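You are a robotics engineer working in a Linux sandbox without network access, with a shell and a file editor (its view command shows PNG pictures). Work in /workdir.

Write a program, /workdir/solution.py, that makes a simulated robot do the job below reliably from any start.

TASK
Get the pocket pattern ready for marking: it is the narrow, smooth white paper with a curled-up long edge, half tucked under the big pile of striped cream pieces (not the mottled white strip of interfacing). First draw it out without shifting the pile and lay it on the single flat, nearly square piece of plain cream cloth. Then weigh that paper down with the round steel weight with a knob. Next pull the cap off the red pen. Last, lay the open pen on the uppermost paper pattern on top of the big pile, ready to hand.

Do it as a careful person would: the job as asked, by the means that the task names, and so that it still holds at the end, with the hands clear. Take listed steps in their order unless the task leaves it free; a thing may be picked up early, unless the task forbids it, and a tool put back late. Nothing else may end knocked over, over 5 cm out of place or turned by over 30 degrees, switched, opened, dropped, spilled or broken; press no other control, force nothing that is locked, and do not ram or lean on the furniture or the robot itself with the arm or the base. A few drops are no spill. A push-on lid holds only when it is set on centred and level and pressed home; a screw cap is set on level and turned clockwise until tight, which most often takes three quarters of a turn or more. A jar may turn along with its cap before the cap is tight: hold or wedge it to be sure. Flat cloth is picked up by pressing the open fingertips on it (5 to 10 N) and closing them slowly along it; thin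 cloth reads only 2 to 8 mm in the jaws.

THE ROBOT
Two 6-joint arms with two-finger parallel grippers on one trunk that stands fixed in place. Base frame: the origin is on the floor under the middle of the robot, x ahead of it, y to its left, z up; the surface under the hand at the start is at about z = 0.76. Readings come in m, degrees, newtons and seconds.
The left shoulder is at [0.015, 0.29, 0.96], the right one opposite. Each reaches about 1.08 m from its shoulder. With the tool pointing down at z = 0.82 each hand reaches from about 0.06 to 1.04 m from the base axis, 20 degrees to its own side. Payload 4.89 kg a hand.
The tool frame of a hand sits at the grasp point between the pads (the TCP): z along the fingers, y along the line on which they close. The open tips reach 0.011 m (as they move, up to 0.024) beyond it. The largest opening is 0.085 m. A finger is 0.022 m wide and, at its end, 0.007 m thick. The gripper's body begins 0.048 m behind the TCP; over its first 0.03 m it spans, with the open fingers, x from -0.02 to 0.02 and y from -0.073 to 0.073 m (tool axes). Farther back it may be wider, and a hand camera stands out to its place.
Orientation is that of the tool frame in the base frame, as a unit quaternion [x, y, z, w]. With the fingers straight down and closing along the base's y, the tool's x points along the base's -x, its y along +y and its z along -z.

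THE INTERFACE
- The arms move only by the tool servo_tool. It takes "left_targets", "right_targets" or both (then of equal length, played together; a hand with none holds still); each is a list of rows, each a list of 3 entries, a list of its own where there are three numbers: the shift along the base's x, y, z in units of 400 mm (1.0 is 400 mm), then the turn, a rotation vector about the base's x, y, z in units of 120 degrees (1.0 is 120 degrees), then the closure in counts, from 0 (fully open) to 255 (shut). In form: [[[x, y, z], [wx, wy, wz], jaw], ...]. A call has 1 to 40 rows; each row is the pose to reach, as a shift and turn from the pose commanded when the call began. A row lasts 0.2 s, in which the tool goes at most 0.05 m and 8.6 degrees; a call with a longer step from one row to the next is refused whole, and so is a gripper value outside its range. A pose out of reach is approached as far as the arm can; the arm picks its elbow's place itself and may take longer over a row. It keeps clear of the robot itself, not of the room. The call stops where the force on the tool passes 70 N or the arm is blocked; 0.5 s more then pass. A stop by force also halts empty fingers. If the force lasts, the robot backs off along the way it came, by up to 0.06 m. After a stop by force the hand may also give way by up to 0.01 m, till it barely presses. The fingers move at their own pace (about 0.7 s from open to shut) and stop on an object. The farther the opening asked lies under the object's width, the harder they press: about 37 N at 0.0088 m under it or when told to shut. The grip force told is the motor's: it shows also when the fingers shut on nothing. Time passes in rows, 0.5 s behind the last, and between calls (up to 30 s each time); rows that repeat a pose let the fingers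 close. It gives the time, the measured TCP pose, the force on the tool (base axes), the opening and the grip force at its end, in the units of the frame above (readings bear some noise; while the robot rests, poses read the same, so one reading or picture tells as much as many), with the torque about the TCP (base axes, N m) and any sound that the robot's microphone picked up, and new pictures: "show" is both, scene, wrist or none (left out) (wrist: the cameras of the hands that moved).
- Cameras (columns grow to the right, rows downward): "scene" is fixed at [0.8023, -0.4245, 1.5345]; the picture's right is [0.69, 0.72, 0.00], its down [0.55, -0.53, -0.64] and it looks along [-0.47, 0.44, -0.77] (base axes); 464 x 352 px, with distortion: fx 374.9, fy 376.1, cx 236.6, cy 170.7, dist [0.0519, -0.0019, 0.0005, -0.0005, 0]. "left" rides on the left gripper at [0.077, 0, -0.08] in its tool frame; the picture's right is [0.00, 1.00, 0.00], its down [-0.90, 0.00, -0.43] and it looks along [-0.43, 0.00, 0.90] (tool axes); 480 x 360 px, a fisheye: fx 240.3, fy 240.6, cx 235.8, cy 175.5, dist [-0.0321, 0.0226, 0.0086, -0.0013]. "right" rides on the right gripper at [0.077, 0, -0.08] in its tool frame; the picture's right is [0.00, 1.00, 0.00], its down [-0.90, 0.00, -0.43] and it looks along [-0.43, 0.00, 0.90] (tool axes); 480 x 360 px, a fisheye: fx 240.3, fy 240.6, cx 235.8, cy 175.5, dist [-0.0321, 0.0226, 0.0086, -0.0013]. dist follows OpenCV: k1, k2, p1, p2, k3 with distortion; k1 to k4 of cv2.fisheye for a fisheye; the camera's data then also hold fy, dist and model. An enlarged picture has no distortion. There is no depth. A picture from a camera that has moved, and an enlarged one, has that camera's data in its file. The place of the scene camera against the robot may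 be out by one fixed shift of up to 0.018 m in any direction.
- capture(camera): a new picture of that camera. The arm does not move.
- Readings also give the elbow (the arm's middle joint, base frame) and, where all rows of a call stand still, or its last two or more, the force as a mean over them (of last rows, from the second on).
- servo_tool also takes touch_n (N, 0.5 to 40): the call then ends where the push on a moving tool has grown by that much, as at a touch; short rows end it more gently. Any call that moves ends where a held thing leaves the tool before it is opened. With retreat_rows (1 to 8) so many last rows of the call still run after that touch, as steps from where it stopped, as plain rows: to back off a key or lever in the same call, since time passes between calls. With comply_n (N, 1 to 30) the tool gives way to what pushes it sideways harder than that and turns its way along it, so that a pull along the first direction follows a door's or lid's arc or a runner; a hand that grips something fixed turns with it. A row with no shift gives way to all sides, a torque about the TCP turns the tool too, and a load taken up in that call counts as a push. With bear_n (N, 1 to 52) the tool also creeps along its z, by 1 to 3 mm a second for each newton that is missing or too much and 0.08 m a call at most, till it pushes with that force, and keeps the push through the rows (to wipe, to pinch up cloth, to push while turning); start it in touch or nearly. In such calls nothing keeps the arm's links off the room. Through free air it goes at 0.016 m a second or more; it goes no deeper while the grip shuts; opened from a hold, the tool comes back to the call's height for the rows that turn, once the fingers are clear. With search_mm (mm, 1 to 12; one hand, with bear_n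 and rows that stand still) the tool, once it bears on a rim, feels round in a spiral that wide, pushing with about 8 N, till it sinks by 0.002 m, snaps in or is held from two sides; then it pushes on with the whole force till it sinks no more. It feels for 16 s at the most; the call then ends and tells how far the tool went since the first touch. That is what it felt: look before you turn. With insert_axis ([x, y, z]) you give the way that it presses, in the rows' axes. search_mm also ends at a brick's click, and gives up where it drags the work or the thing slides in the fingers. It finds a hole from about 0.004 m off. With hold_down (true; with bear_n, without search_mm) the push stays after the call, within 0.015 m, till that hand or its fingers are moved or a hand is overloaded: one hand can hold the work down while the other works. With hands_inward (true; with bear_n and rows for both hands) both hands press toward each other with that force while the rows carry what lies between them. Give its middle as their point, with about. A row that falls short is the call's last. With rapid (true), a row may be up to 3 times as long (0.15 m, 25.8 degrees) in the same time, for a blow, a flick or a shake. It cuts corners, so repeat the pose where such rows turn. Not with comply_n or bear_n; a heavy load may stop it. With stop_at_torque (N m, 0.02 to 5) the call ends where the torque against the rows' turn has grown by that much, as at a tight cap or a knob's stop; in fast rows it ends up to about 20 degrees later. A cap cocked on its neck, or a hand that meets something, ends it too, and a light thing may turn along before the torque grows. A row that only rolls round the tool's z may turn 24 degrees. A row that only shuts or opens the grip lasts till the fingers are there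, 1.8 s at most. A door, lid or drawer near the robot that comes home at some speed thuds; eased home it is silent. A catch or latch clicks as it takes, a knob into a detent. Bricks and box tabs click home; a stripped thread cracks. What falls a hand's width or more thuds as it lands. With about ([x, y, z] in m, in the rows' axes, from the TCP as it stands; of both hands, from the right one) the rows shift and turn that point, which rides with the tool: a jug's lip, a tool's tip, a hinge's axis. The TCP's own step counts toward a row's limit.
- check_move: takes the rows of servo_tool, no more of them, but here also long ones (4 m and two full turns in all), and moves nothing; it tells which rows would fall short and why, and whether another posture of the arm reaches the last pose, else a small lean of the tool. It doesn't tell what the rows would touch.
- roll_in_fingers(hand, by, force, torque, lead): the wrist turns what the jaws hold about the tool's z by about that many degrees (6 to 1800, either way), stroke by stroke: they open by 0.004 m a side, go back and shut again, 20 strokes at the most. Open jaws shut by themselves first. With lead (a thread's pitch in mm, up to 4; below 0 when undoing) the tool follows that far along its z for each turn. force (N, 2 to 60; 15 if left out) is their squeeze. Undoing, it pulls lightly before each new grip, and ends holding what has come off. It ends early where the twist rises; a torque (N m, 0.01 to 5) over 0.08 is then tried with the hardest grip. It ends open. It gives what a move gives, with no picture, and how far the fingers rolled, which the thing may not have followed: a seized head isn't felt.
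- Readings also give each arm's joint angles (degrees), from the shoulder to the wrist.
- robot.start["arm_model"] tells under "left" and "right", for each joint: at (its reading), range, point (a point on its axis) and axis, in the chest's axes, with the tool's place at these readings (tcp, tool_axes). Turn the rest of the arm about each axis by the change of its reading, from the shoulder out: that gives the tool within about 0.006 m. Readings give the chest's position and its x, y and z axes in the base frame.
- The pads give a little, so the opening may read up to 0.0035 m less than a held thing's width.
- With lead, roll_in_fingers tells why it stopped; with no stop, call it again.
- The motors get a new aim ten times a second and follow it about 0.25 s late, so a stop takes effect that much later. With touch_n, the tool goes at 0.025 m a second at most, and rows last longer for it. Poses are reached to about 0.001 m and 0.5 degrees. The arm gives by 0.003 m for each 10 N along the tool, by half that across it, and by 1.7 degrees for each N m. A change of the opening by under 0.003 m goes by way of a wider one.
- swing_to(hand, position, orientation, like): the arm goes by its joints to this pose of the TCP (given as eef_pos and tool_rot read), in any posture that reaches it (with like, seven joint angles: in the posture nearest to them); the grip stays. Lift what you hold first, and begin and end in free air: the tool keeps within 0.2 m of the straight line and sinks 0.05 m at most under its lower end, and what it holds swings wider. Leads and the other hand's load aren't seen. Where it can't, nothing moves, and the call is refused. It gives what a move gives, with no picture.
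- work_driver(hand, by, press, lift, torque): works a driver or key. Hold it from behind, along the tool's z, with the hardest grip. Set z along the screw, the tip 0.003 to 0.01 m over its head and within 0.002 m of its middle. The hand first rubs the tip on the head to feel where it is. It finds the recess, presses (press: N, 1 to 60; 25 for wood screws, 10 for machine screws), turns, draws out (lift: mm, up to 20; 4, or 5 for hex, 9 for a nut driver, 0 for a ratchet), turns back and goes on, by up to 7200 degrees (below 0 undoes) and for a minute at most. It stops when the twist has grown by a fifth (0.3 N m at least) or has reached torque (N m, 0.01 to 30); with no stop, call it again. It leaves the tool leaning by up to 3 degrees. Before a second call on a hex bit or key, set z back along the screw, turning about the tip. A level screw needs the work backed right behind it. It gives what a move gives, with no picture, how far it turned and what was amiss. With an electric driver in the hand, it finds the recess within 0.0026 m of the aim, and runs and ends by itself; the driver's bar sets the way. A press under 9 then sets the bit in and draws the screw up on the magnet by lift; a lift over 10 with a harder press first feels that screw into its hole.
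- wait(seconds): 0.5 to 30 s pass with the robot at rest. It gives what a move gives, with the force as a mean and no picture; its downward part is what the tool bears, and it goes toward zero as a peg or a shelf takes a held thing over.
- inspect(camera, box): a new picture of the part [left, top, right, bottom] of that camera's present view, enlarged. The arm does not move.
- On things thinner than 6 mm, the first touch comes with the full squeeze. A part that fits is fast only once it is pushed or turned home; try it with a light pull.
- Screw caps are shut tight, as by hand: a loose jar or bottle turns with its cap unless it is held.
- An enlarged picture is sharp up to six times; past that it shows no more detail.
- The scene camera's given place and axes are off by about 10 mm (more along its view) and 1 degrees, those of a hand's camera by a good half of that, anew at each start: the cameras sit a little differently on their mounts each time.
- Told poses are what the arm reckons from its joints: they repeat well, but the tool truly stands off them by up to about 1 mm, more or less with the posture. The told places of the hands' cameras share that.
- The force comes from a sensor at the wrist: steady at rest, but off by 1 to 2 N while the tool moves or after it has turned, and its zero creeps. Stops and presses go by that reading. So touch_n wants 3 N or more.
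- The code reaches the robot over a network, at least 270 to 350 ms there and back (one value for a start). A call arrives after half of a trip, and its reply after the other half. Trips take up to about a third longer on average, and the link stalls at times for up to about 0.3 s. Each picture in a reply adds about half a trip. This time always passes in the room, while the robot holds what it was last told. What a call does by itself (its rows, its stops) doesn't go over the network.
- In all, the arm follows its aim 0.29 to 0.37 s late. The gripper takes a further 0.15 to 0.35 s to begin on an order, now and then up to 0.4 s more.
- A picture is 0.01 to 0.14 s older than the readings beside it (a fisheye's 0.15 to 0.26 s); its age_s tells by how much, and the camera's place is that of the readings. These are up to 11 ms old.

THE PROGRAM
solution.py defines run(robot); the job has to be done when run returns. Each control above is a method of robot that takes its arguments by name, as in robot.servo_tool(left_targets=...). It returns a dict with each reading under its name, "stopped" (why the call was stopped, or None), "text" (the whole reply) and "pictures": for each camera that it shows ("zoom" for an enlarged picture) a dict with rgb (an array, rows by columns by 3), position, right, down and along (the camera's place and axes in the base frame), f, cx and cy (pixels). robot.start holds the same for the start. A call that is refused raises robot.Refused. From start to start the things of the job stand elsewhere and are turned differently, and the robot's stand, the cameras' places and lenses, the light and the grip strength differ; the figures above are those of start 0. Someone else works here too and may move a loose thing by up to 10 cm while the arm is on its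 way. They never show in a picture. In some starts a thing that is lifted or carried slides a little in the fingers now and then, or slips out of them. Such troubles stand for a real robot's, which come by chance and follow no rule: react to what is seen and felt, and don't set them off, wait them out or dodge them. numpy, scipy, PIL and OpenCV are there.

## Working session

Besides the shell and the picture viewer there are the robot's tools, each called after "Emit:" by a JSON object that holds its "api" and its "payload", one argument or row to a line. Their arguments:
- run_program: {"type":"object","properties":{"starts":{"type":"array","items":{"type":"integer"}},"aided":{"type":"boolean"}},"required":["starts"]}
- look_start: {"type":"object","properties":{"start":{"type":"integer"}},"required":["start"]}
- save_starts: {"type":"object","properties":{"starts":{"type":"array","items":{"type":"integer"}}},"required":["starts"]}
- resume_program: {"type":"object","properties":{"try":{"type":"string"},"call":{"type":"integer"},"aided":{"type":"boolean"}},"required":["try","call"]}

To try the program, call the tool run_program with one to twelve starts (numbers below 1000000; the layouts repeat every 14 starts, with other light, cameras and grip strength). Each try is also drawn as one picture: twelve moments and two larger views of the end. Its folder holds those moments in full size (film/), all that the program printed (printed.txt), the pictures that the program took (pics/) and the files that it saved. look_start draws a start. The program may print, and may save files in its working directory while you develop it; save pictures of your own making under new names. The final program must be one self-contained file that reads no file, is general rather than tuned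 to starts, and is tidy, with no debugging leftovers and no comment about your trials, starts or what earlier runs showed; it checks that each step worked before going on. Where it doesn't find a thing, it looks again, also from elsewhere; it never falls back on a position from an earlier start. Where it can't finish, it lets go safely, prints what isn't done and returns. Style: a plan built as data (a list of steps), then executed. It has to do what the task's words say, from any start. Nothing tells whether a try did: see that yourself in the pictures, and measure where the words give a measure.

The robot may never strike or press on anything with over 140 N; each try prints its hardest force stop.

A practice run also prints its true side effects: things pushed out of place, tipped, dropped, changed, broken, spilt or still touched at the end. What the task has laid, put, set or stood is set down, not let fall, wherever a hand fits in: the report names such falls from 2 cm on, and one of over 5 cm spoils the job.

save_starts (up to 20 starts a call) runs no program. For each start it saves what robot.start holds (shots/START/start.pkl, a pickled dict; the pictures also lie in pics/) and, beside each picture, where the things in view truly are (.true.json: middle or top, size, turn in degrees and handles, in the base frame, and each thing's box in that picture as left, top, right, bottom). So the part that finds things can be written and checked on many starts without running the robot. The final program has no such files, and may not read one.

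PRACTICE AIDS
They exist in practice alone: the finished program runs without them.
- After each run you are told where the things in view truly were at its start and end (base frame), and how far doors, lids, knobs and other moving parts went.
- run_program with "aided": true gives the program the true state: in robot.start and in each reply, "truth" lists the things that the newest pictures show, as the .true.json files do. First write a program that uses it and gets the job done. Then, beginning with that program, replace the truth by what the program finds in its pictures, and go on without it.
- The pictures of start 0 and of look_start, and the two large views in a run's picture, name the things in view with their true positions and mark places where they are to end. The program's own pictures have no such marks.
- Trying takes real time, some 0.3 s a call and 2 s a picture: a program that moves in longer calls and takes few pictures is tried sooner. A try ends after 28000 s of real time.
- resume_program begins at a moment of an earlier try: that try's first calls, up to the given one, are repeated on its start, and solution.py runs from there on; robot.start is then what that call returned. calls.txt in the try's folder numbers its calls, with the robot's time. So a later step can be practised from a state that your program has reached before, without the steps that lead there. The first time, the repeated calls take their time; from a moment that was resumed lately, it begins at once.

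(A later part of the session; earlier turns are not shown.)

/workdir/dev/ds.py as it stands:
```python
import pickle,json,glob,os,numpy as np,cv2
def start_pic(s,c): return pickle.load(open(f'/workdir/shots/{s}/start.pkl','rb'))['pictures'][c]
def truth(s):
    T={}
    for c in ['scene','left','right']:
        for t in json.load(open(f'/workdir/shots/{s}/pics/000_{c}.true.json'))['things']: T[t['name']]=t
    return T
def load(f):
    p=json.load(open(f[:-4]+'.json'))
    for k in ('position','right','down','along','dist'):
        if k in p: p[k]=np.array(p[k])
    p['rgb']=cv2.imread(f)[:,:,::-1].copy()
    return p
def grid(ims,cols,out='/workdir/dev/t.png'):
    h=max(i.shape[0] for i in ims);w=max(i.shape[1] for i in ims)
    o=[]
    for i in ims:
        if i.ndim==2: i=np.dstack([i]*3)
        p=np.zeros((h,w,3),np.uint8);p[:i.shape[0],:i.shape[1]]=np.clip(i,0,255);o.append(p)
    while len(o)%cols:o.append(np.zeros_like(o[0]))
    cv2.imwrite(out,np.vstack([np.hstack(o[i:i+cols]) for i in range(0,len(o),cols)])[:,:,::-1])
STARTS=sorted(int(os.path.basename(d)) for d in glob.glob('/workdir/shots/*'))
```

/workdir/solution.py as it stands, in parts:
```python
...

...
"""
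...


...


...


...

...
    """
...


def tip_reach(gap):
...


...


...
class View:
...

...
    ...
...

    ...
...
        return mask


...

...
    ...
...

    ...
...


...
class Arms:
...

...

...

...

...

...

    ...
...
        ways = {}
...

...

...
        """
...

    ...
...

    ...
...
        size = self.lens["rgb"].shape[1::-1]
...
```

View /workdir/dev/t.png

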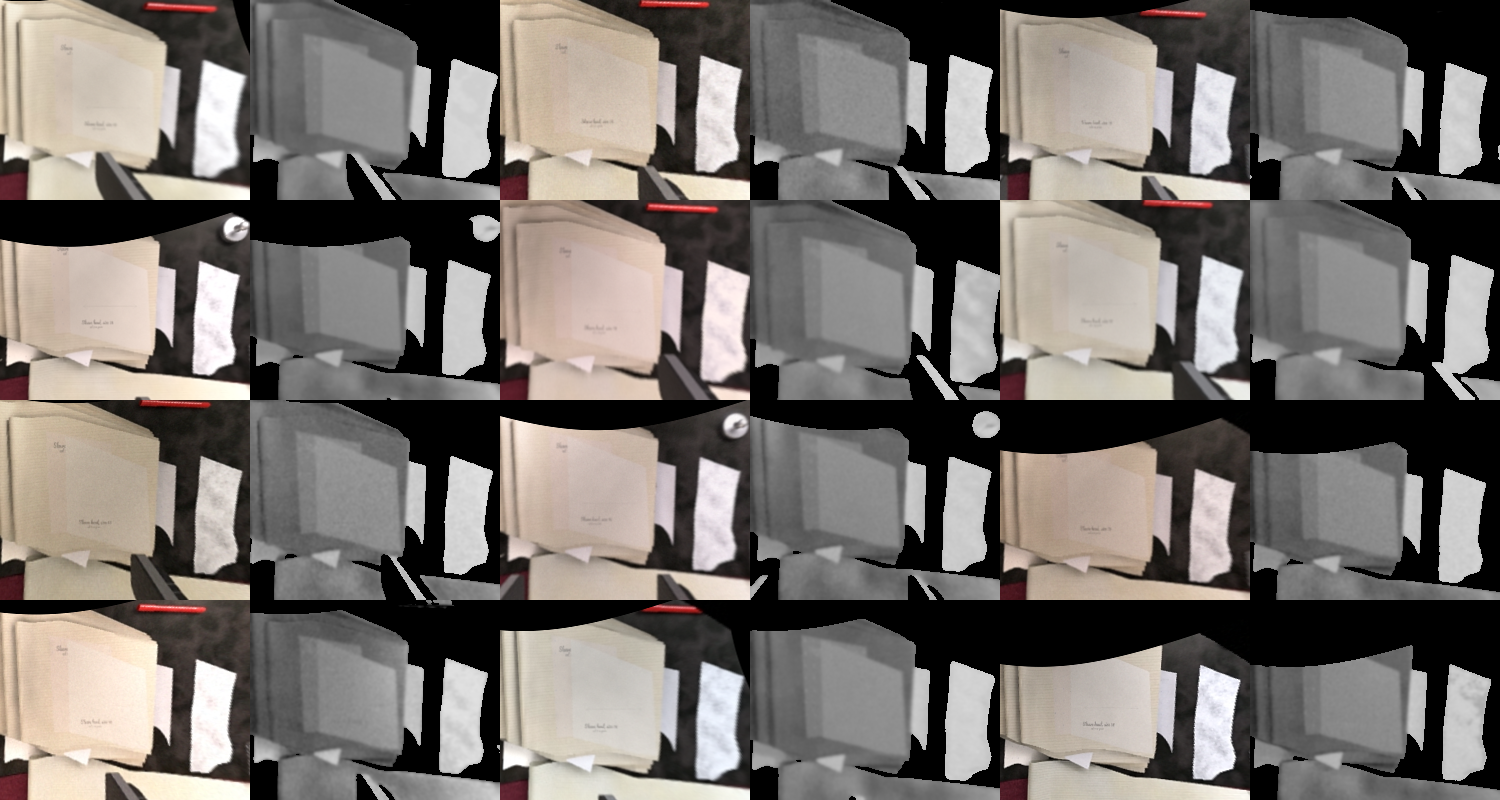

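```bash
cd /workdir
cat > dev/core.py <<'E'
"""Get the pocket pattern ready for marking.

The left hand does the looking and the carrying; the right hand holds the cap.
All places come from the left hand's camera, whose mount is first calibrated on
the edges of the square cloth.  The job is the list PLAN at the end of the file.
"""
from dataclasses import dataclass, field

import cv2
import numpy as np
from scipy import ndimage
from scipy.optimize import least_squares
from scipy.spatial.transform import Rotation

TABLE_Z = 0.76
UP = np.array([0.0, 0.0, 1.0])

# Gripper geometry, in metres.
FULL_GAP = 0.085
FINGER_WIDTH = 0.022
FINGER_END = 0.007
CAMERA_BACK = 0.077         # the camera sits this far behind the way it faces ...
CAMERA_UP = 0.08            # ... and this far above the grasp point
LEFT_FACING = (-170.0, 95.0)  # headings that the left wrist can turn to, degrees


class Setback(Exception):
    """A step did not work; it may be tried again."""


# ---------------------------------------------------------------- geometry

def unit(vector):
    return np.asarray(vector, float) / np.linalg.norm(vector)


def at_height(point, z):
    return np.array([point[0], point[1], z])


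def level(vector):
    """The horizontal direction of a vector."""
    return unit([vector[0], vector[1], 0.0])


def heading(vector):
    return float(np.degrees(np.arctan2(vector[1], vector[0])))


def direction(degrees):
    return np.array([np.cos(np.radians(degrees)), np.sin(np.radians(degrees)), 0.0])


def apart(a, b):
    """The horizontal distance between two points."""
    return float(np.hypot(a[0] - b[0], a[1] - b[1]))


def attitude(facing=0.0, lean=0.0, roll=0.0):
    """Fingers down, with the camera facing that heading.

    lean swings the fingers forward; roll swings them to the right.
    """
    return (Rotation.from_euler("z", facing, degrees=True) * Rotation.from_quat([0, 1, 0, 0])
            * Rotation.from_euler("YX", [-lean, roll], degrees=True))


def tip_reach(gap):
    """How far the fingertips stand beyond the grasp point at that opening."""
    sine = gap / 2 / 0.057 - 0.105
    return 0.011 + 0.057 * (np.sqrt(1 - sine ** 2) - 0.766)


def tip_offset(rotation, gap, side=0):
    """From the grasp point to a pad's tip (side +1 or -1) or to between both (0)."""
    return rotation.apply([0.0, side * gap / 2, tip_reach(gap)])


# ---------------------------------------------------------------- pictures

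class View:
    """A picture of the left hand's camera, with that camera's corrected pose."""

    def __init__(self, picture, tool_pos, tool_rot, gap, mount):
        self.picture = picture
        self.rgb = picture["rgb"]
        self.tool_pos, self.tool_rot, self.gap = tool_pos, tool_rot, gap
        self.focal = np.array([picture["f"], picture.get("fy", picture["f"])])
        self.centre = np.array([picture["cx"], picture["cy"]])
        self.fisheye = picture["dist"] if picture.get("model") == "fisheye" else None
        self.remount(mount)

    def remount(self, mount):
        """Correct the told pose by a shift and a turn in the camera's own axes."""
        axes = np.column_stack([self.picture[name] for name in ("right", "down", "along")])
        self.position = np.asarray(self.picture["position"]) + axes @ mount[:3]
        self.axes = axes @ Rotation.from_rotvec(mount[3:]).as_matrix()

    def _bend(self, angle):
        return 1 + sum(k * angle ** (2 * i + 2) for i, k in enumerate(self.fisheye))

    def pixels(self, points):
        local = (np.asarray(points, float) - self.position) @ self.axes
        if self.fisheye is None:
            flat = local[..., :2] / np.maximum(local[..., 2:], 1e-3)
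        else:
            radius = np.maximum(np.linalg.norm(local[..., :2], axis=-1, keepdims=True), 1e-9)
            angle = np.minimum(np.arctan2(radius, local[..., 2:]), 1.5)
            flat = local[..., :2] / radius * angle * self._bend(angle)
        return self.centre + self.focal * flat

    def rays(self, pixels):
        flat = (np.asarray(pixels, float) - self.centre) / self.focal
        if self.fisheye is not None:
            bent = np.maximum(np.linalg.norm(flat, axis=-1, keepdims=True), 1e-9)
            angle = bent
            for _ in range(8):
                angle = bent / self._bend(angle)
            flat = flat / bent * np.tan(angle)
        local = np.concatenate([flat, np.ones_like(flat[..., :1])], axis=-1)
        return (local / np.linalg.norm(local, axis=-1, keepdims=True)) @ self.axes.T

    def on_plane(self, pixels, z):
        rays = self.rays(pixels)
        return self.position + rays * (z - self.position[2]) / rays[..., 2:]

    def clear(self):
        """The pixels that show the room, not the gripper or the lens's rim."""
        mask = np.ones(self.rgb.shape[:2], np.uint8)
        if self.fisheye is not None:
            rows, cols = np.indices(mask.shape)
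            mask[np.hypot(cols - self.centre[0], rows - self.centre[1]) > 1.02 * self.focal[0]] = 0
        half, reach = self.gap / 2, tip_reach(self.gap)
        boxes = [((-0.024, 0.024), (-0.075, 0.075), (-0.075, -0.045))]
        for side in (-1, 1):
            boxes.append(((-0.014, 0.014), (side * (half - 0.003), side * (half + 0.016)),
                          (reach - 0.045, reach + 0.004)))
            boxes.append(((-0.022, 0.022), (side * (half - 0.012), side * (half + 0.035)),
                          (-0.06, reach - 0.036)))
        for xs, ys, zs in boxes:
            lattice = np.stack(np.meshgrid(*(np.linspace(*span, 4) for span in (xs, ys, zs))), -1)
            outline = self.pixels(self.tool_pos + self.tool_rot.apply(lattice.reshape(-1, 3)))
            cv2.fillConvexPoly(mask, cv2.convexHull(np.clip(outline, -5e3, 5e3).astype(np.int32)), 0)
        return mask


class Chart:
    """A view redrawn as a level plane seen from above: rows run along x, columns along y."""

    def __init__(self, view, middle, half, cell, z=TABLE_Z):
        self.view, self.cell, self.z = view, cell, z
        self.origin = np.asarray(middle[:2], float) - half
        size = int(round(2 * half / cell)) + 1
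        where = view.pixels(self.points(np.moveaxis(np.indices((size, size)), 0, -1)))
        where = np.clip(where, -10, 5e3).astype(np.float32)
        self.rgb = cv2.remap(view.rgb.astype(np.float32), where, None, cv2.INTER_LINEAR,
                             borderMode=cv2.BORDER_REPLICATE)
        self.seen = cv2.remap(view.clear(), where, None, cv2.INTER_NEAREST) > 0
        self.grey = self.rgb.mean(axis=2)

    def points(self, cells):
        flat = self.origin + np.asarray(cells, float) * self.cell
        return np.concatenate([flat, np.full_like(flat[..., :1], self.z)], axis=-1)

    def cells(self, points):
        return (np.asarray(points, float)[..., :2] - self.origin) / self.cell

    def sample(self, layer, points):
        cells = np.moveaxis(self.cells(points), -1, 0)
        return ndimage.map_coordinates(layer.astype(np.float32), cells, order=1, mode="nearest")

    def smooth(self, layer, metres):
        return cv2.GaussianBlur(layer.astype(np.float32), (0, 0), metres / self.cell)

    def disc(self, metres):
        size = 2 * max(1, int(round(metres / self.cell))) + 1
        return cv2.getStructuringElement(cv2.MORPH_ELLIPSE, (size, size))

    def morph(self, mask, operation, metres):
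        return cv2.morphologyEx(mask.astype(np.uint8), operation, self.disc(metres)) > 0

    def patches(self, mask, least, most=np.inf):
        """The connected parts of a mask with an area in that range, largest first."""
        count, labels, stats, _ = cv2.connectedComponentsWithStats(mask.astype(np.uint8), connectivity=4)
        areas = stats[:, cv2.CC_STAT_AREA] * self.cell ** 2
        order = [i for i in np.argsort(-areas) if i > 0 and least <= areas[i] <= most]
        return [labels == i for i in order]

    def area(self, mask):
        return float(mask.sum()) * self.cell ** 2

    def inside(self, mask):
        return self.points(np.argwhere(mask))

    def outline(self, mask):
        contours, _ = cv2.findContours(mask.astype(np.uint8), cv2.RETR_EXTERNAL, cv2.CHAIN_APPROX_NONE)
        return self.points(max(contours, key=len)[:, 0, ::-1])

    def polygon(self, corners):
        mask = np.zeros(self.grey.shape, np.uint8)
        cv2.fillPoly(mask, [np.round(self.cells(corners)[:, ::-1]).astype(np.int32)], 1)
        return mask > 0

    def cut_off(self, mask):
        """The share of a patch's rim at which the picture ends."""
        rim = self.morph(mask, cv2.MORPH_DILATE, 2 * self.cell) & ~mask
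        shown = self.seen.copy()
        shown[[0, -1], :] = shown[:, [0, -1]] = False
        return float((rim & ~shown).sum() + (mask & ~shown).sum()) / max(1, rim.sum())


# ---------------------------------------------------------------- the arms

class Arms:
    """Moves and pictures, in metres and rotations instead of the robot's rows."""

    def __init__(self, robot):
        self.robot = robot
        self.state = robot.start
        self.mount = np.zeros(6)
        self.jaw = {hand: 0.0 if self.state[hand + "_grip_force"] > 5 else self.gap(hand)
                    for hand in ("left", "right")}

    def pos(self, hand):
        return np.array(self.state[hand + "_eef_pos"])

    def rot(self, hand):
        return Rotation.from_quat(self.state[hand + "_tool_rot"])

    def gap(self, hand):
        return self.state[hand + "_finger_gap"]

    def force(self, hand):
        return np.array(self.state[hand + "_contact_force"])

    def tip(self, hand, side=0):
        return self.pos(hand) + tip_offset(self.rot(hand), self.gap(hand), side)

    def _rows(self, goals, speed, eased):
        ways = {}
        for hand, (position, rotation, gap) in goals.items():
            shift = np.zeros(3) if position is None else position - self.pos(hand)
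            turn = np.zeros(3) if rotation is None else (rotation * self.rot(hand).inv()).as_rotvec(degrees=True)
            ways[hand] = shift, turn, self.jaw[hand] if gap is None else gap
        length = max(max(np.linalg.norm(shift) / (0.2 * speed), np.linalg.norm(turn) / 8.3)
                     for shift, turn, _ in ways.values())
        steps = np.ones(int(np.clip(np.ceil(length), 1, 36)))
        if eased and length > 1:
            steps = np.concatenate([[0.4], steps[1:], [0.5, 0.15]])
        shares = np.cumsum(steps) / steps.sum()
        return {hand + "_targets": [[(shift * share / 0.4).tolist(), (turn * share / 120).tolist(),
                                     float(np.clip(255 * (1 - gap / FULL_GAP), 0, 255))] for share in shares]
                for hand, (shift, turn, gap) in ways.items()}

    def move_both(self, goals, speed=0.24, **options):
        """Play goals, each hand: (position, rotation, gap) with None for "as it is".

        Returns why the call was stopped, or None.
        """
        self.state = self.robot.servo_tool(**self._rows(goals, speed, "touch_n" not in options), **options)
        for hand, (_, _, gap) in goals.items():
            if gap is not None:
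                self.jaw[hand] = gap
        return self.state["stopped"]

    def move(self, hand, position=None, rotation=None, gap=None, speed=0.24, **options):
        return self.move_both({hand: (position, rotation, gap)}, speed, **options)

    def shift(self, hand, by, speed=0.1, **options):
        return self.move(hand, self.pos(hand) + by, speed=speed, **options)

    def grip(self, hand, gap):
        """Open or shut the fingers, and tell the opening that they came to."""
        self.move(hand, gap=gap)
        return self.gap(hand)

    def _view(self, reply, name):
        self.state = {**self.state, **reply}
        return View(reply["pictures"][name], self.pos("left"), self.rot("left"), self.gap("left"), self.mount)

    def look(self):
        return self._view(self.robot.capture(camera="left"), "left")

    def zoom(self, points, margin=0.02):
        """An enlarged picture that takes in these points."""
        first = self.robot.start["pictures"]["left"]
        rotation = self.rot("left")
        wide = dict(first, position=self.pos("left") + rotation.apply(self._camera["position"]),
                    **{name: rotation.apply(self._camera[name]) for name in ("right", "down", "along")})
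        around = np.atleast_2d(points)[:, None] + margin * np.array([direction(a) for a in range(0, 360, 45)])
        pixels = View(wide, None, None, None, self.mount).pixels(around.reshape(-1, 3))
        size = first["rgb"].shape[1::-1]
        box = np.concatenate([np.clip(pixels.min(axis=0), 0, np.subtract(size, 40)),
                              np.clip(pixels.max(axis=0), 40, size)])
        return self._view(self.robot.inspect(camera="left", box=[int(edge) for edge in box]), "zoom")
E
python3 - <<'E'
import re
s=open('/workdir/dev/core.py').read()
s=s.replace('''                    for hand in ("left", "right")}

    def pos''','''                    for hand in ("left", "right")}
        self.lens = robot.start["pictures"]["left"]
        to_tool = self.rot("left").inv()
        self.lens_place = to_tool.apply(self.lens["position"] - self.pos("left"))
        self.lens_axes = {name: to_tool.apply(self.lens[name]) for name in ("right", "down", "along")}

    def pos''')
s=s.replace('''        first = self.robot.start["pictures"]["left"]
        rotation = self.rot("left")
        wide = dict(first, position=self.pos("left") + rotation.apply(self._camera["position"]),
                    **{name: rotation.apply(self._camera[name]) for name in ("right", "down", "along")})
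''','''        rotation = self.rot("left")
        wide = dict(self.lens, position=self.pos("left") + rotation.apply(self.lens_place),
                    **{name: rotation.apply(axis) for name, axis in self.lens_axes.items()})
''').replace('size = first["rgb"]','size = self.lens["rgb"]')
open('/workdir/dev/core.py','w').write(s)
E
cat > dev/g1.py <<'E'
import pickle
def run(robot):
    a = Arms(robot); T = {}; out = {}
    def keep(tag, v):
        for t in a.state.get('truth', []): T[t['name']] = t
        out[tag] = dict(picture=v.picture, pos=v.tool_pos, quat=v.tool_rot.as_quat(), gap=v.gap, T=dict(T))
    def eye(target, facing, h, back):
        return at_height(target, TABLE_Z + h - CAMERA_UP) + direction(facing) * (CAMERA_BACK - back)
    a.move_both({'left': (np.array([0.38, 0.10, 1.08]), attitude(), FULL_GAP), 'right': (np.array([0.45, -0.58, 1.03]), attitude(), None)})
    keep('near', a.look())
    cl = np.array(T['pressing cloth']['corners']); c = cl.mean(0)
    keep('clothA', a.zoom(cl))
    a.move('left', eye(c, 45, 0.30, 0.03), attitude(45)); keep('clothB', a.zoom(cl))
    a.move('left', eye(c, -60, 0.30, 0.03), attitude(-60)); keep('clothC', a.zoom(cl))
    a.move('left', np.array([0.53, -0.08, 1.05]), attitude()); keep('far', a.look())
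    sh = np.array(T['sleeve head pattern']['corners'])
    keep('pileA', a.zoom(sh, 0.08))
    pp = np.array(T['pocket pattern']['own_corners']); edge = pp[[2, 1]]
    keep('paperA', a.zoom(edge, 0.06))
    a.move('left', eye(edge.mean(0), 0, 0.2, 0.05), attitude()); keep('paperB', a.zoom(edge, 0.05))
    keep('pileB', a.zoom(sh, 0.08))
    a.move('left', eye(edge.mean(0) + [0, 0.13, 0], 0, 0.17, 0.05), attitude(0, 0, 40)); keep('paperC', a.zoom(edge, 0.05))
    w = np.array(T['pattern weight']['centre'])
    a.move('left', at_height(w, 0.85), attitude()); keep('weight', a.zoom(w, 0.06)); keep('weightW', a.look())
    p = np.array(T['red fabric pen']['centre'])
    a.move('left', eye(p, -90, 0.2, 0.03), attitude(-90)); keep('pen', a.zoom(p, 0.1))
    print('empty gap', a.grip('left', 0), a.state['clock'])
    pickle.dump(out, open('views.pkl', 'wb'))
E
cat dev/core.py dev/g1.py > solution.py
```

```text
(no output)
```

Emit:
{"api": "run_program", "payload": {
  "starts": [2,7,10,12,13],
  "aided": true
}}

```text
start 2: the program ran to its end; ended at 33 s after 22 calls; force stops 0; side effects: none; picture: runs/008_start2/film.png
truly, at the start (base frame, m): pocket pattern middle [0.599, -0.153, 0.761], its own corners [[0.653, -0.184, 0.76], [0.706, -0.125, 0.762], [0.536, -0.121, 0.768], [0.513, -0.194, 0.76]], 100% lying open; pressing cloth middle [0.397, 0.207, 0.76], its own corners [[0.52, 0.07, 0.76], [0.514, 0.349, 0.76], [0.275, 0.345, 0.761], [0.28, 0.065, 0.761]], 100% lying open; pattern weight middle [0.304, -0.203, 0.775], turned 137.0 degrees; red fabric pen middle [0.407, -0.117, 0.766], turned -180.0 degrees; sleeve head pattern middle [0.595, -0.266, 0.783], its own corners [[0.664, -0.345, 0.783], [0.701, -0.182, 0.783], [0.538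, -0.189, 0.783], [0.474, -0.348, 0.783]], 100% lying open; sleeve vent pattern middle [0.571, -0.318, 0.783], its own corners [[0.664, -0.376, 0.783], [0.673, -0.254, 0.783], [0.489, -0.258, 0.783], [0.464, -0.386, 0.783]], 100% lying open; folded top sleeve middle [0.572, -0.331, 0.782], its own corners [[0.701, -0.173, 0.777], [0.712, -0.178, 0.78], [0.485, -0.163, 0.781], [0.479, -0.163, 0.778]], 54% lying open; folded side panel middle [0.563, -0.349, 0.777], its own corners [[0.711, -0.179, 0.772], [0.721, -0.184, 0.775], [0.477, -0.169, 0.775], [0.471, -0.169, 0.773]], 54% lying open; folded front panel middle [0.55, -0.364, 0.772], its own corners [[0.724, -0.179, 0.767], [0.734, -0.184, 0.769], [0.472, -0.169, 0.77], [0.466, -0.168, 0.767]], 53% lying open; folded back panel middle [0.548, -0.361, 0.763], its own corners [[0.736, -0.182, 0.761], [0.746, -0.186, 0.764], [0.466, -0.172, 0.764], [0.46, -0.171, 0.761]], 55% lying open; collar pattern middle [0.666, -0.323, 0.777], its own corners [[0.712, -0.356, 0.777], [0.735, -0.308, 0.777], [0.615, -0.275, 0.777], [0.602, -0.352, 0.777]], 100% lying open; cuff pattern middle [0.657, -0.435, 0.76], its own corners [[0.739, -0.483, 0.76], [0.72, -0.388, 0.76], [0.582, -0.389, 0.76], [0.588, -0.478, 0.76]], 100% lying open; pin box lid middle [0.733, 0.074, 0.79], turned to -0.0 degrees (shut 0.0, open 175.0); pin box middle [0.733, 0.074, 0.773], turned -173.0 degrees; interfacing strip middle [0.643, -0.03, 0.761], its own corners [[0.759, -0.081, 0.764], [0.74, 0.008, 0.76], [0.548, 0.022, 0.762], [0.516, -0.063, 0.761]], 100% lying open; folded pocket bag middle [0.63, -0.617, 0.803], its own corners [[0.53, -0.689, 0.798], [0.532, -0.678, 0.8], [0.734, -0.676, 0.81], [0.733, -0.687, 0.808]], 54% lying open
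truly, at the end (base frame, m): pocket pattern middle [0.599, -0.153, 0.761], its own corners [[0.653, -0.184, 0.76], [0.706, -0.125, 0.762], [0.536, -0.121, 0.768], [0.513, -0.194, 0.76]], 100% lying open; pressing cloth middle [0.397, 0.207, 0.76], its own corners [[0.52, 0.07, 0.76], [0.514, 0.349, 0.76], [0.275, 0.345, 0.761], [0.28, 0.065, 0.761]], 100% lying open; pattern weight middle [0.304, -0.203, 0.775], turned 137.0 degrees; red fabric pen middle [0.407, -0.117, 0.766], turned -180.0 degrees; sleeve head pattern middle [0.595, -0.266, 0.783], its own corners [[0.664, -0.345, 0.783], [0.701, -0.182, 0.783], [0.538, -0.189, 0.783], [0.474, -0.348, 0.783]], 100% lying open; pen cap middle [0.405, -0.175, 0.766], turned 180.0 degrees; folded top sleeve middle [0.572, -0.331, 0.782], its own corners [[0.701, -0.173, 0.777], [0.712, -0.178, 0.78], [0.485, -0.163, 0.781], [0.479, -0.163, 0.778]], 54% lying open; sleeve vent pattern middle [0.571, -0.318, 0.783], its own corners [[0.664, -0.376, 0.783], [0.673, -0.254, 0.783], [0.489, -0.258, 0.783], [0.464, -0.386, 0.783]], 100% lying open; folded side panel middle [0.563, -0.349, 0.777], its own corners [[0.711, -0.179, 0.772], [0.721, -0.184, 0.775], [0.477, -0.169, 0.775], [0.471, -0.169, 0.773]], 54% lying open; folded back panel middle [0.548, -0.361, 0.763], its own corners [[0.736, -0.182, 0.761], [0.746, -0.186, 0.764], [0.466, -0.172, 0.764], [0.46, -0.171, 0.761]], 55% lying open; folded front panel middle [0.55, -0.364, 0.772], its own corners [[0.724, -0.179, 0.767], [0.734, -0.184, 0.769], [0.472, -0.169, 0.77], [0.466, -0.168, 0.767]], 53% lying open; folded pocket bag middle [0.63, -0.617, 0.803], its own corners [[0.53, -0.689, 0.798], [0.532, -0.678, 0.8], [0.734, -0.676, 0.81], [0.733, -0.687, 0.808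]], 54% lying open; folded suiting middle [0.635, -0.618, 0.789], its own corners [[0.446, -0.524, 0.776], [0.442, -0.527, 0.786], [0.465, -0.721, 0.791], [0.475, -0.72, 0.783]], 52% lying open; interfacing strip middle [0.643, -0.03, 0.761], its own corners [[0.759, -0.081, 0.764], [0.74, 0.008, 0.76], [0.548, 0.022, 0.762], [0.516, -0.063, 0.761]], 100% lying open; folded lining middle [0.633, -0.642, 0.77], its own corners [[0.437, -0.541, 0.765], [0.447, -0.544, 0.773], [0.443, -0.741, 0.774], [0.433, -0.741, 0.765]], 54% lying open; collar pattern middle [0.666, -0.323, 0.777], its own corners [[0.712, -0.356, 0.777], [0.735, -0.308, 0.777], [0.615, -0.275, 0.777], [0.602, -0.352, 0.777]], 100% lying open
truly, parts that move: pin box lid turns from 0 (shut) to 175 (open) degrees: -0 at the start, -0 to -0 on the way, -0 at the end
empty gap 0.0 33.3

start 7: the program ran to its end; ended at 32 s after 22 calls; force stops 0; side effects: none; picture: runs/008_start7/film.png
truly, at the start (base frame, m): pocket pattern middle [0.549, -0.153, 0.761], its own corners [[0.603, -0.184, 0.76], [0.656, -0.125, 0.762], [0.486, -0.121, 0.768], [0.463, -0.194, 0.76]], 100% lying open; pressing cloth middle [0.347, 0.207, 0.76], its own corners [[0.47, 0.07, 0.76], [0.464, 0.349, 0.76], [0.225, 0.345, 0.761], [0.23, 0.065, 0.761]], 100% lying open; pattern weight middle [0.212, 0.022, 0.775], turned -162.0 degrees; red fabric pen middle [0.357, -0.117, 0.766], turned -180.0 degrees; sleeve head pattern middle [0.545, -0.266, 0.783], its own corners [[0.614, -0.345, 0.783], [0.651, -0.182, 0.783], [0.488, -0.189, 0.783], [0.424, -0.348, 0.783]], 100% lying open; sleeve vent pattern middle [0.521, -0.318, 0.783], its own corners [[0.614, -0.376, 0.783], [0.623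, -0.254, 0.783], [0.439, -0.258, 0.783], [0.414, -0.386, 0.783]], 100% lying open; folded top sleeve middle [0.522, -0.331, 0.782], its own corners [[0.651, -0.173, 0.777], [0.662, -0.178, 0.78], [0.435, -0.163, 0.781], [0.429, -0.163, 0.778]], 54% lying open; folded side panel middle [0.513, -0.349, 0.777], its own corners [[0.661, -0.179, 0.772], [0.671, -0.184, 0.775], [0.427, -0.169, 0.775], [0.421, -0.169, 0.773]], 54% lying open; collar pattern middle [0.616, -0.323, 0.777], its own corners [[0.662, -0.356, 0.777], [0.685, -0.308, 0.777], [0.565, -0.275, 0.777], [0.552, -0.352, 0.777]], 100% lying open; folded front panel middle [0.5, -0.364, 0.772], its own corners [[0.674, -0.179, 0.767], [0.684, -0.184, 0.769], [0.422, -0.169, 0.77], [0.416, -0.168, 0.767]], 53% lying open; pin box lid middle [0.683, 0.074, 0.79], turned to -0.0 degrees (shut 0.0, open 175.0); folded back panel middle [0.498, -0.361, 0.763], its own corners [[0.686, -0.182, 0.761], [0.696, -0.186, 0.764], [0.416, -0.172, 0.764], [0.41, -0.171, 0.761]], 55% lying open; pin box middle [0.683, 0.074, 0.773], turned -173.0 degrees; cuff pattern middle [0.607, -0.435, 0.76], its own corners [[0.689, -0.483, 0.76], [0.67, -0.388, 0.76], [0.532, -0.389, 0.76], [0.538, -0.478, 0.76]], 100% lying open; interfacing strip middle [0.593, -0.03, 0.761], its own corners [[0.709, -0.081, 0.764], [0.69, 0.008, 0.76], [0.498, 0.022, 0.762], [0.466, -0.063, 0.761]], 100% lying open; pen cap middle [0.355, -0.175, 0.766], turned 180.0 degrees
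truly, at the end (base frame, m): pocket pattern middle [0.549, -0.153, 0.761], its own corners [[0.603, -0.184, 0.76], [0.656, -0.125, 0.762], [0.486, -0.121, 0.768], [0.463, -0.194, 0.76]], 100% lying open; pressing cloth middle [0.347, 0.207, 0.76], its own corners [[0.47, 0.07, 0.76], [0.464, 0.349, 0.76], [0.225, 0.345, 0.761], [0.23, 0.065, 0.761]], 100% lying open; pattern weight middle [0.212, 0.022, 0.775], turned -162.0 degrees; red fabric pen middle [0.357, -0.117, 0.766], turned -180.0 degrees; sleeve head pattern middle [0.545, -0.266, 0.783], its own corners [[0.614, -0.345, 0.783], [0.651, -0.182, 0.783], [0.488, -0.189, 0.783], [0.424, -0.348, 0.783]], 100% lying open; pen cap middle [0.355, -0.175, 0.766], turned 180.0 degrees; folded top sleeve middle [0.522, -0.331, 0.782], its own corners [[0.651, -0.173, 0.777], [0.662, -0.178, 0.78], [0.435, -0.163, 0.781], [0.429, -0.163, 0.778]], 54% lying open; sleeve vent pattern middle [0.521, -0.318, 0.783], its own corners [[0.614, -0.376, 0.783], [0.623, -0.254, 0.783], [0.439, -0.258, 0.783], [0.414, -0.386, 0.783]], 100% lying open; folded side panel middle [0.513, -0.349, 0.777], its own corners [[0.661, -0.179, 0.772], [0.671, -0.184, 0.775], [0.427, -0.169, 0.775], [0.421, -0.169, 0.773]], 54% lying open; folded back panel middle [0.498, -0.361, 0.763], its own corners [[0.686, -0.182, 0.761], [0.696, -0.186, 0.764], [0.416, -0.172, 0.764], [0.41, -0.171, 0.761]], 55% lying open; folded front panel middle [0.5, -0.364, 0.772], its own corners [[0.674, -0.179, 0.767], [0.684, -0.184, 0.769], [0.422, -0.169, 0.77], [0.416, -0.168, 0.767]], 53% lying open; folded pocket bag middle [0.58, -0.617, 0.803], its own corners [[0.48, -0.689, 0.798], [0.482, -0.678, 0.8], [0.684, -0.676, 0.81], [0.683, -0.687, 0.808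]], 54% lying open; folded suiting middle [0.585, -0.618, 0.789], its own corners [[0.396, -0.524, 0.776], [0.392, -0.527, 0.786], [0.415, -0.721, 0.791], [0.425, -0.72, 0.783]], 52% lying open; folded lining middle [0.583, -0.642, 0.77], its own corners [[0.387, -0.541, 0.765], [0.397, -0.544, 0.773], [0.393, -0.741, 0.774], [0.383, -0.741, 0.765]], 54% lying open; interfacing strip middle [0.593, -0.03, 0.761], its own corners [[0.709, -0.081, 0.764], [0.69, 0.008, 0.76], [0.498, 0.022, 0.762], [0.466, -0.063, 0.761]], 100% lying open; collar pattern middle [0.616, -0.323, 0.777], its own corners [[0.662, -0.356, 0.777], [0.685, -0.308, 0.777], [0.565, -0.275, 0.777], [0.552, -0.352, 0.777]], 100% lying open
truly, parts that move: pin box lid turns from 0 (shut) to 175 (open) degrees: -0 at the start, -0 to -0 on the way, -0 at the end
empty gap 0.0 31.4

start 10: the program ran to its end; ended at 33 s after 22 calls; force stops 0; side effects: none; picture: runs/008_start10/film.png
truly, at the start (base frame, m): pocket pattern middle [0.649, -0.153, 0.761], its own corners [[0.703, -0.183, 0.76], [0.756, -0.124, 0.762], [0.586, -0.121, 0.768], [0.563, -0.194, 0.76]], 100% lying open; pressing cloth middle [0.447, 0.208, 0.76], its own corners [[0.57, 0.07, 0.76], [0.564, 0.349, 0.76], [0.325, 0.345, 0.761], [0.33, 0.065, 0.761]], 100% lying open; pattern weight middle [0.326, -0.085, 0.775], turned -32.0 degrees; red fabric pen middle [0.457, -0.117, 0.766], turned -180.0 degrees; sleeve head pattern middle [0.645, -0.266, 0.783], its own corners [[0.714, -0.345, 0.783], [0.751, -0.181, 0.783], [0.588, -0.189, 0.783], [0.524, -0.347, 0.783]], 100% lying open; sleeve vent pattern middle [0.622, -0.318, 0.783], its own corners [[0.714, -0.376, 0.783], [0.723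, -0.253, 0.783], [0.539, -0.258, 0.783], [0.515, -0.386, 0.783]], 100% lying open; folded top sleeve middle [0.622, -0.331, 0.782], its own corners [[0.751, -0.173, 0.777], [0.762, -0.178, 0.78], [0.535, -0.163, 0.781], [0.529, -0.162, 0.778]], 54% lying open; folded side panel middle [0.613, -0.348, 0.777], its own corners [[0.761, -0.179, 0.772], [0.772, -0.184, 0.775], [0.527, -0.169, 0.775], [0.521, -0.169, 0.773]], 54% lying open; folded front panel middle [0.6, -0.364, 0.772], its own corners [[0.774, -0.178, 0.767], [0.784, -0.183, 0.769], [0.522, -0.169, 0.77], [0.516, -0.168, 0.767]], 53% lying open; folded back panel middle [0.598, -0.361, 0.763], its own corners [[0.786, -0.181, 0.761], [0.796, -0.185, 0.764], [0.516, -0.171, 0.764], [0.51, -0.171, 0.761]], 55% lying open; collar pattern middle [0.716, -0.323, 0.777], its own corners [[0.763, -0.355, 0.777], [0.785, -0.308, 0.777], [0.665, -0.275, 0.777], [0.652, -0.352, 0.777]], 100% lying open; cuff pattern middle [0.707, -0.434, 0.76], its own corners [[0.789, -0.483, 0.76], [0.77, -0.388, 0.76], [0.632, -0.389, 0.76], [0.638, -0.478, 0.76]], 100% lying open; pen cap middle [0.455, -0.175, 0.766], turned 180.0 degrees; interfacing strip middle [0.693, -0.03, 0.761], its own corners [[0.809, -0.08, 0.764], [0.79, 0.008, 0.76], [0.598, 0.022, 0.762], [0.566, -0.063, 0.761]], 100% lying open; pin box lid middle [0.783, 0.074, 0.79], turned to -0.0 degrees (shut 0.0, open 175.0); pin box middle [0.783, 0.074, 0.773], turned -173.0 degrees
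truly, at the end (base frame, m): pocket pattern middle [0.649, -0.153, 0.761], its own corners [[0.703, -0.183, 0.76], [0.756, -0.124, 0.762], [0.586, -0.121, 0.768], [0.563, -0.194, 0.76]], 100% lying open; pressing cloth middle [0.447, 0.208, 0.76], its own corners [[0.57, 0.07, 0.76], [0.564, 0.349, 0.76], [0.325, 0.345, 0.761], [0.33, 0.065, 0.761]], 100% lying open; pattern weight middle [0.326, -0.085, 0.775], turned -32.0 degrees; red fabric pen middle [0.457, -0.117, 0.766], turned -180.0 degrees; sleeve head pattern middle [0.645, -0.266, 0.783], its own corners [[0.714, -0.345, 0.783], [0.751, -0.181, 0.783], [0.588, -0.189, 0.783], [0.524, -0.347, 0.783]], 100% lying open; pen cap middle [0.455, -0.175, 0.766], turned 180.0 degrees; folded top sleeve middle [0.622, -0.331, 0.782], its own corners [[0.751, -0.173, 0.777], [0.762, -0.178, 0.78], [0.535, -0.163, 0.781], [0.529, -0.162, 0.778]], 54% lying open; sleeve vent pattern middle [0.622, -0.318, 0.783], its own corners [[0.714, -0.376, 0.783], [0.723, -0.253, 0.783], [0.539, -0.258, 0.783], [0.515, -0.386, 0.783]], 100% lying open; folded side panel middle [0.613, -0.348, 0.777], its own corners [[0.761, -0.179, 0.772], [0.772, -0.184, 0.775], [0.527, -0.169, 0.775], [0.521, -0.169, 0.773]], 54% lying open; folded back panel middle [0.598, -0.361, 0.763], its own corners [[0.786, -0.181, 0.761], [0.796, -0.185, 0.764], [0.516, -0.171, 0.764], [0.51, -0.171, 0.761]], 55% lying open; folded front panel middle [0.6, -0.364, 0.772], its own corners [[0.774, -0.178, 0.767], [0.784, -0.183, 0.769], [0.522, -0.169, 0.77], [0.516, -0.168, 0.767]], 53% lying open; interfacing strip middle [0.693, -0.03, 0.761], its own corners [[0.809, -0.08, 0.764], [0.79, 0.008, 0.76], [0.598, 0.022, 0.762], [0.566, -0.063, 0.761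]], 100% lying open; folded suiting middle [0.685, -0.617, 0.789], its own corners [[0.497, -0.524, 0.776], [0.493, -0.526, 0.786], [0.516, -0.72, 0.791], [0.525, -0.72, 0.783]], 52% lying open; folded pocket bag middle [0.68, -0.617, 0.803], its own corners [[0.581, -0.689, 0.798], [0.583, -0.678, 0.8], [0.784, -0.676, 0.81], [0.783, -0.687, 0.808]], 54% lying open; folded lining middle [0.684, -0.642, 0.77], its own corners [[0.487, -0.541, 0.765], [0.497, -0.543, 0.773], [0.494, -0.741, 0.774], [0.484, -0.741, 0.765]], 54% lying open; lamp plug middle [0.328, -0.85, 0.801], turned 90.0 degrees
truly, parts that move: pin box lid turns from 0 (shut) to 175 (open) degrees: -0 at the start, -0 to -0 on the way, -0 at the end
empty gap 0.0 32.4

start 12: the program ran to its end; ended at 32 s after 22 calls; force stops 0; side effects: none; picture: runs/008_start12/film.png
truly, at the start (base frame, m): pocket pattern middle [0.549, -0.103, 0.761], its own corners [[0.603, -0.134, 0.76], [0.656, -0.075, 0.762], [0.486, -0.071, 0.768], [0.463, -0.144, 0.76]], 100% lying open; pressing cloth middle [0.347, 0.257, 0.76], its own corners [[0.47, 0.12, 0.76], [0.464, 0.399, 0.76], [0.225, 0.395, 0.761], [0.23, 0.115, 0.761]], 100% lying open; pattern weight middle [0.428, 0.037, 0.775], turned -126.0 degrees; red fabric pen middle [0.357, -0.067, 0.766], turned -180.0 degrees; sleeve head pattern middle [0.545, -0.216, 0.783], its own corners [[0.614, -0.295, 0.783], [0.651, -0.132, 0.783], [0.488, -0.139, 0.783], [0.424, -0.298, 0.783]], 100% lying open; pin box lid middle [0.683, 0.124, 0.79], turned to -0.0 degrees (shut 0.0, open 175.0); cuff pattern middle [0.607, -0.385, 0.76], its own corners [[0.689, -0.433, 0.76], [0.67, -0.338, 0.76], [0.532, -0.339, 0.76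], [0.538, -0.428, 0.76]], 100% lying open; pin box middle [0.683, 0.124, 0.773], turned -173.0 degrees; collar pattern middle [0.616, -0.273, 0.777], its own corners [[0.662, -0.306, 0.777], [0.685, -0.258, 0.777], [0.565, -0.225, 0.777], [0.552, -0.302, 0.777]], 100% lying open; folded pocket bag middle [0.58, -0.567, 0.803], its own corners [[0.48, -0.639, 0.798], [0.482, -0.628, 0.8], [0.684, -0.626, 0.81], [0.683, -0.637, 0.808]], 54% lying open; folded suiting middle [0.585, -0.568, 0.789], its own corners [[0.396, -0.474, 0.776], [0.392, -0.477, 0.786], [0.415, -0.671, 0.791], [0.425, -0.67, 0.783]], 52% lying open; sleeve vent pattern middle [0.521, -0.268, 0.783], its own corners [[0.614, -0.326, 0.783], [0.623, -0.204, 0.783], [0.439, -0.208, 0.783], [0.414, -0.336, 0.783]], 100% lying open; folded top sleeve middle [0.522, -0.281, 0.782], its own corners [[0.651, -0.123, 0.777], [0.662, -0.128, 0.78], [0.435, -0.113, 0.781], [0.429, -0.113, 0.778]], 54% lying open; folded side panel middle [0.513, -0.299, 0.777], its own corners [[0.661, -0.129, 0.772], [0.671, -0.134, 0.775], [0.427, -0.119, 0.775], [0.421, -0.119, 0.773]], 54% lying open; folded front panel middle [0.5, -0.314, 0.772], its own corners [[0.674, -0.129, 0.767], [0.684, -0.134, 0.769], [0.422, -0.119, 0.77], [0.416, -0.118, 0.767]], 53% lying open; folded back panel middle [0.498, -0.311, 0.763], its own corners [[0.686, -0.132, 0.761], [0.696, -0.136, 0.764], [0.416, -0.122, 0.764], [0.41, -0.121, 0.761]], 55% lying open
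truly, at the end (base frame, m): pocket pattern middle [0.549, -0.103, 0.761], its own corners [[0.603, -0.134, 0.76], [0.656, -0.075, 0.762], [0.486, -0.071, 0.768], [0.463, -0.144, 0.76]], 100% lying open; pressing cloth middle [0.347, 0.257, 0.76], its own corners [[0.47, 0.12, 0.76], [0.464, 0.399, 0.76], [0.225, 0.395, 0.761], [0.23, 0.115, 0.761]], 100% lying open; pattern weight middle [0.428, 0.037, 0.775], turned -126.0 degrees; red fabric pen middle [0.357, -0.067, 0.766], turned -180.0 degrees; sleeve head pattern middle [0.545, -0.216, 0.783], its own corners [[0.614, -0.295, 0.783], [0.651, -0.132, 0.783], [0.488, -0.139, 0.783], [0.424, -0.298, 0.783]], 100% lying open; pen cap middle [0.355, -0.125, 0.766], turned 180.0 degrees; folded top sleeve middle [0.522, -0.281, 0.782], its own corners [[0.651, -0.123, 0.777], [0.662, -0.128, 0.78], [0.435, -0.113, 0.781], [0.429, -0.113, 0.778]], 54% lying open; sleeve vent pattern middle [0.521, -0.268, 0.783], its own corners [[0.614, -0.326, 0.783], [0.623, -0.204, 0.783], [0.439, -0.208, 0.783], [0.414, -0.336, 0.783]], 100% lying open; folded side panel middle [0.513, -0.299, 0.777], its own corners [[0.661, -0.129, 0.772], [0.671, -0.134, 0.775], [0.427, -0.119, 0.775], [0.421, -0.119, 0.773]], 54% lying open; folded back panel middle [0.498, -0.311, 0.763], its own corners [[0.686, -0.132, 0.761], [0.696, -0.136, 0.764], [0.416, -0.122, 0.764], [0.41, -0.121, 0.761]], 55% lying open; folded front panel middle [0.5, -0.314, 0.772], its own corners [[0.674, -0.129, 0.767], [0.684, -0.134, 0.769], [0.422, -0.119, 0.77], [0.416, -0.118, 0.767]], 53% lying open; folded pocket bag middle [0.58, -0.567, 0.803], its own corners [[0.48, -0.639, 0.798], [0.482, -0.628, 0.8], [0.684, -0.626, 0.81], [0.683, -0.637, 0.808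]], 54% lying open; folded suiting middle [0.585, -0.568, 0.789], its own corners [[0.396, -0.474, 0.776], [0.392, -0.477, 0.786], [0.415, -0.671, 0.791], [0.425, -0.67, 0.783]], 52% lying open; folded lining middle [0.583, -0.592, 0.77], its own corners [[0.387, -0.491, 0.765], [0.397, -0.494, 0.773], [0.393, -0.691, 0.774], [0.383, -0.691, 0.765]], 54% lying open; interfacing strip middle [0.593, 0.02, 0.761], its own corners [[0.709, -0.031, 0.764], [0.69, 0.058, 0.76], [0.498, 0.072, 0.762], [0.466, -0.013, 0.761]], 100% lying open; collar pattern middle [0.616, -0.273, 0.777], its own corners [[0.662, -0.306, 0.777], [0.685, -0.258, 0.777], [0.565, -0.225, 0.777], [0.552, -0.302, 0.777]], 100% lying open
truly, parts that move: pin box lid turns from 0 (shut) to 175 (open) degrees: -0 at the start, -0 to -0 on the way, -0 at the end
empty gap 0.0 31.8

start 13: the program ran to its end; ended at 33 s after 22 calls; force stops 0; side effects: none; picture: runs/008_start13/film.png
truly, at the start (base frame, m): pocket pattern middle [0.649, -0.053, 0.761], its own corners [[0.703, -0.084, 0.76], [0.756, -0.025, 0.762], [0.586, -0.021, 0.768], [0.563, -0.094, 0.76]], 100% lying open; pressing cloth middle [0.447, 0.307, 0.76], its own corners [[0.57, 0.17, 0.76], [0.564, 0.449, 0.76], [0.325, 0.445, 0.761], [0.33, 0.165, 0.761]], 100% lying open; pattern weight middle [0.368, -0.024, 0.775], turned 172.0 degrees; red fabric pen middle [0.457, -0.017, 0.766], turned -180.0 degrees; sleeve head pattern middle [0.645, -0.166, 0.783], its own corners [[0.714, -0.245, 0.783], [0.751, -0.082, 0.783], [0.588, -0.089, 0.783], [0.524, -0.248, 0.783]], 100% lying open; sleeve vent pattern middle [0.621, -0.218, 0.783], its own corners [[0.714, -0.276, 0.783], [0.723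, -0.154, 0.783], [0.539, -0.158, 0.783], [0.514, -0.286, 0.783]], 100% lying open; folded top sleeve middle [0.622, -0.231, 0.782], its own corners [[0.751, -0.073, 0.777], [0.762, -0.078, 0.78], [0.535, -0.063, 0.781], [0.529, -0.063, 0.778]], 54% lying open; folded side panel middle [0.613, -0.249, 0.777], its own corners [[0.761, -0.079, 0.772], [0.771, -0.084, 0.775], [0.527, -0.069, 0.775], [0.521, -0.069, 0.773]], 54% lying open; folded front panel middle [0.6, -0.264, 0.772], its own corners [[0.774, -0.079, 0.767], [0.784, -0.084, 0.769], [0.522, -0.069, 0.77], [0.516, -0.068, 0.767]], 53% lying open; folded back panel middle [0.598, -0.261, 0.763], its own corners [[0.786, -0.082, 0.761], [0.796, -0.086, 0.764], [0.516, -0.072, 0.764], [0.51, -0.071, 0.761]], 55% lying open; collar pattern middle [0.716, -0.223, 0.777], its own corners [[0.762, -0.256, 0.777], [0.785, -0.208, 0.777], [0.665, -0.175, 0.777], [0.652, -0.252, 0.777]], 100% lying open; pin box lid middle [0.783, 0.174, 0.79], turned to -0.0 degrees (shut 0.0, open 175.0); cuff pattern middle [0.707, -0.335, 0.76], its own corners [[0.789, -0.383, 0.76], [0.77, -0.288, 0.76], [0.632, -0.289, 0.76], [0.638, -0.378, 0.76]], 100% lying open; pin box middle [0.783, 0.174, 0.773], turned -173.0 degrees; pen cap middle [0.455, -0.075, 0.766], turned 180.0 degrees; interfacing strip middle [0.693, 0.07, 0.761], its own corners [[0.809, 0.019, 0.764], [0.79, 0.108, 0.76], [0.598, 0.122, 0.762], [0.566, 0.037, 0.761]], 100% lying open
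truly, at the end (base frame, m): pocket pattern middle [0.649, -0.053, 0.761], its own corners [[0.703, -0.084, 0.76], [0.756, -0.025, 0.762], [0.586, -0.021, 0.768], [0.563, -0.094, 0.76]], 100% lying open; pressing cloth middle [0.447, 0.307, 0.76], its own corners [[0.57, 0.17, 0.76], [0.564, 0.449, 0.76], [0.325, 0.445, 0.761], [0.33, 0.165, 0.761]], 100% lying open; pattern weight middle [0.368, -0.024, 0.775], turned 172.0 degrees; red fabric pen middle [0.457, -0.017, 0.766], turned -180.0 degrees; sleeve head pattern middle [0.645, -0.166, 0.783], its own corners [[0.714, -0.245, 0.783], [0.751, -0.082, 0.783], [0.588, -0.089, 0.783], [0.524, -0.248, 0.783]], 100% lying open; pen cap middle [0.455, -0.075, 0.766], turned 180.0 degrees; folded top sleeve middle [0.622, -0.231, 0.782], its own corners [[0.751, -0.073, 0.777], [0.762, -0.078, 0.78], [0.535, -0.063, 0.781], [0.529, -0.063, 0.778]], 54% lying open; sleeve vent pattern middle [0.621, -0.218, 0.783], its own corners [[0.714, -0.276, 0.783], [0.723, -0.154, 0.783], [0.539, -0.158, 0.783], [0.514, -0.286, 0.783]], 100% lying open; folded side panel middle [0.613, -0.249, 0.777], its own corners [[0.761, -0.079, 0.772], [0.771, -0.084, 0.775], [0.527, -0.069, 0.775], [0.521, -0.069, 0.773]], 54% lying open; folded back panel middle [0.598, -0.261, 0.763], its own corners [[0.786, -0.082, 0.761], [0.796, -0.086, 0.764], [0.516, -0.072, 0.764], [0.51, -0.071, 0.761]], 55% lying open; folded front panel middle [0.6, -0.264, 0.772], its own corners [[0.774, -0.079, 0.767], [0.784, -0.084, 0.769], [0.522, -0.069, 0.77], [0.516, -0.068, 0.767]], 53% lying open; interfacing strip middle [0.693, 0.07, 0.761], its own corners [[0.809, 0.019, 0.764], [0.79, 0.108, 0.76], [0.598, 0.122, 0.762], [0.566, 0.037, 0.761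]], 100% lying open; lamp plug middle [0.328, -0.75, 0.801], turned 90.0 degrees; collar pattern middle [0.716, -0.223, 0.777], its own corners [[0.762, -0.256, 0.777], [0.785, -0.208, 0.777], [0.665, -0.175, 0.777], [0.652, -0.252, 0.777]], 100% lying open; folded pocket bag middle [0.68, -0.517, 0.803], its own corners [[0.58, -0.589, 0.798], [0.582, -0.578, 0.8], [0.784, -0.576, 0.81], [0.783, -0.587, 0.808]], 54% lying open; folded suiting middle [0.685, -0.518, 0.789], its own corners [[0.496, -0.424, 0.776], [0.492, -0.427, 0.786], [0.515, -0.621, 0.791], [0.525, -0.62, 0.783]], 52% lying open
truly, parts that move: pin box lid turns from 0 (shut) to 175 (open) degrees: -0 at the start, -0 to -0 on the way, -0 at the end
empty gap 0.0 33.0
```

```bash
cd /workdir; ls runs/008_start2
cat >> dev/ds.py <<'E'
def views(run,View,Rotation,mount=None):
    d=pickle.load(open(f'/workdir/runs/{run}/views.pkl','rb'))
    V={k:View(o['picture'],o['pos'],Rotation.from_quat(o['quat']),o['gap'],np.zeros(6) if mount is None else mount) for k,o in d.items()}
    return V,{k:o['T'] for k,o in d.items()}
RUNS=['008_start2','008_start7','008_start10','008_start12','008_start13']
E
cat > dev/v2.py <<'E'
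import sys; sys.path.insert(0,'dev')
from ds import *; from core import *
ims=[]
for r in ['008_start7','008_start13']:
    V,T=views(r,View,Rotation)
    for k,v in V.items():
        if k=='weightW': continue
        im=v.rgb.copy(); e=cv2.Canny(v.clear()*255,10,100)>0; im[e]=(0,255,0)
        im=cv2.resize(im,None,fx=.55,fy=.55,interpolation=cv2.INTER_AREA); cv2.putText(im,k,(3,12),0,.45,(255,0,255),1)
        ims.append(im)
grid(ims,6)
E
python3 dev/v2.py
```

```text
calls.txt
film
film.png
pics
printed.txt
solution.py
views.pkl
```

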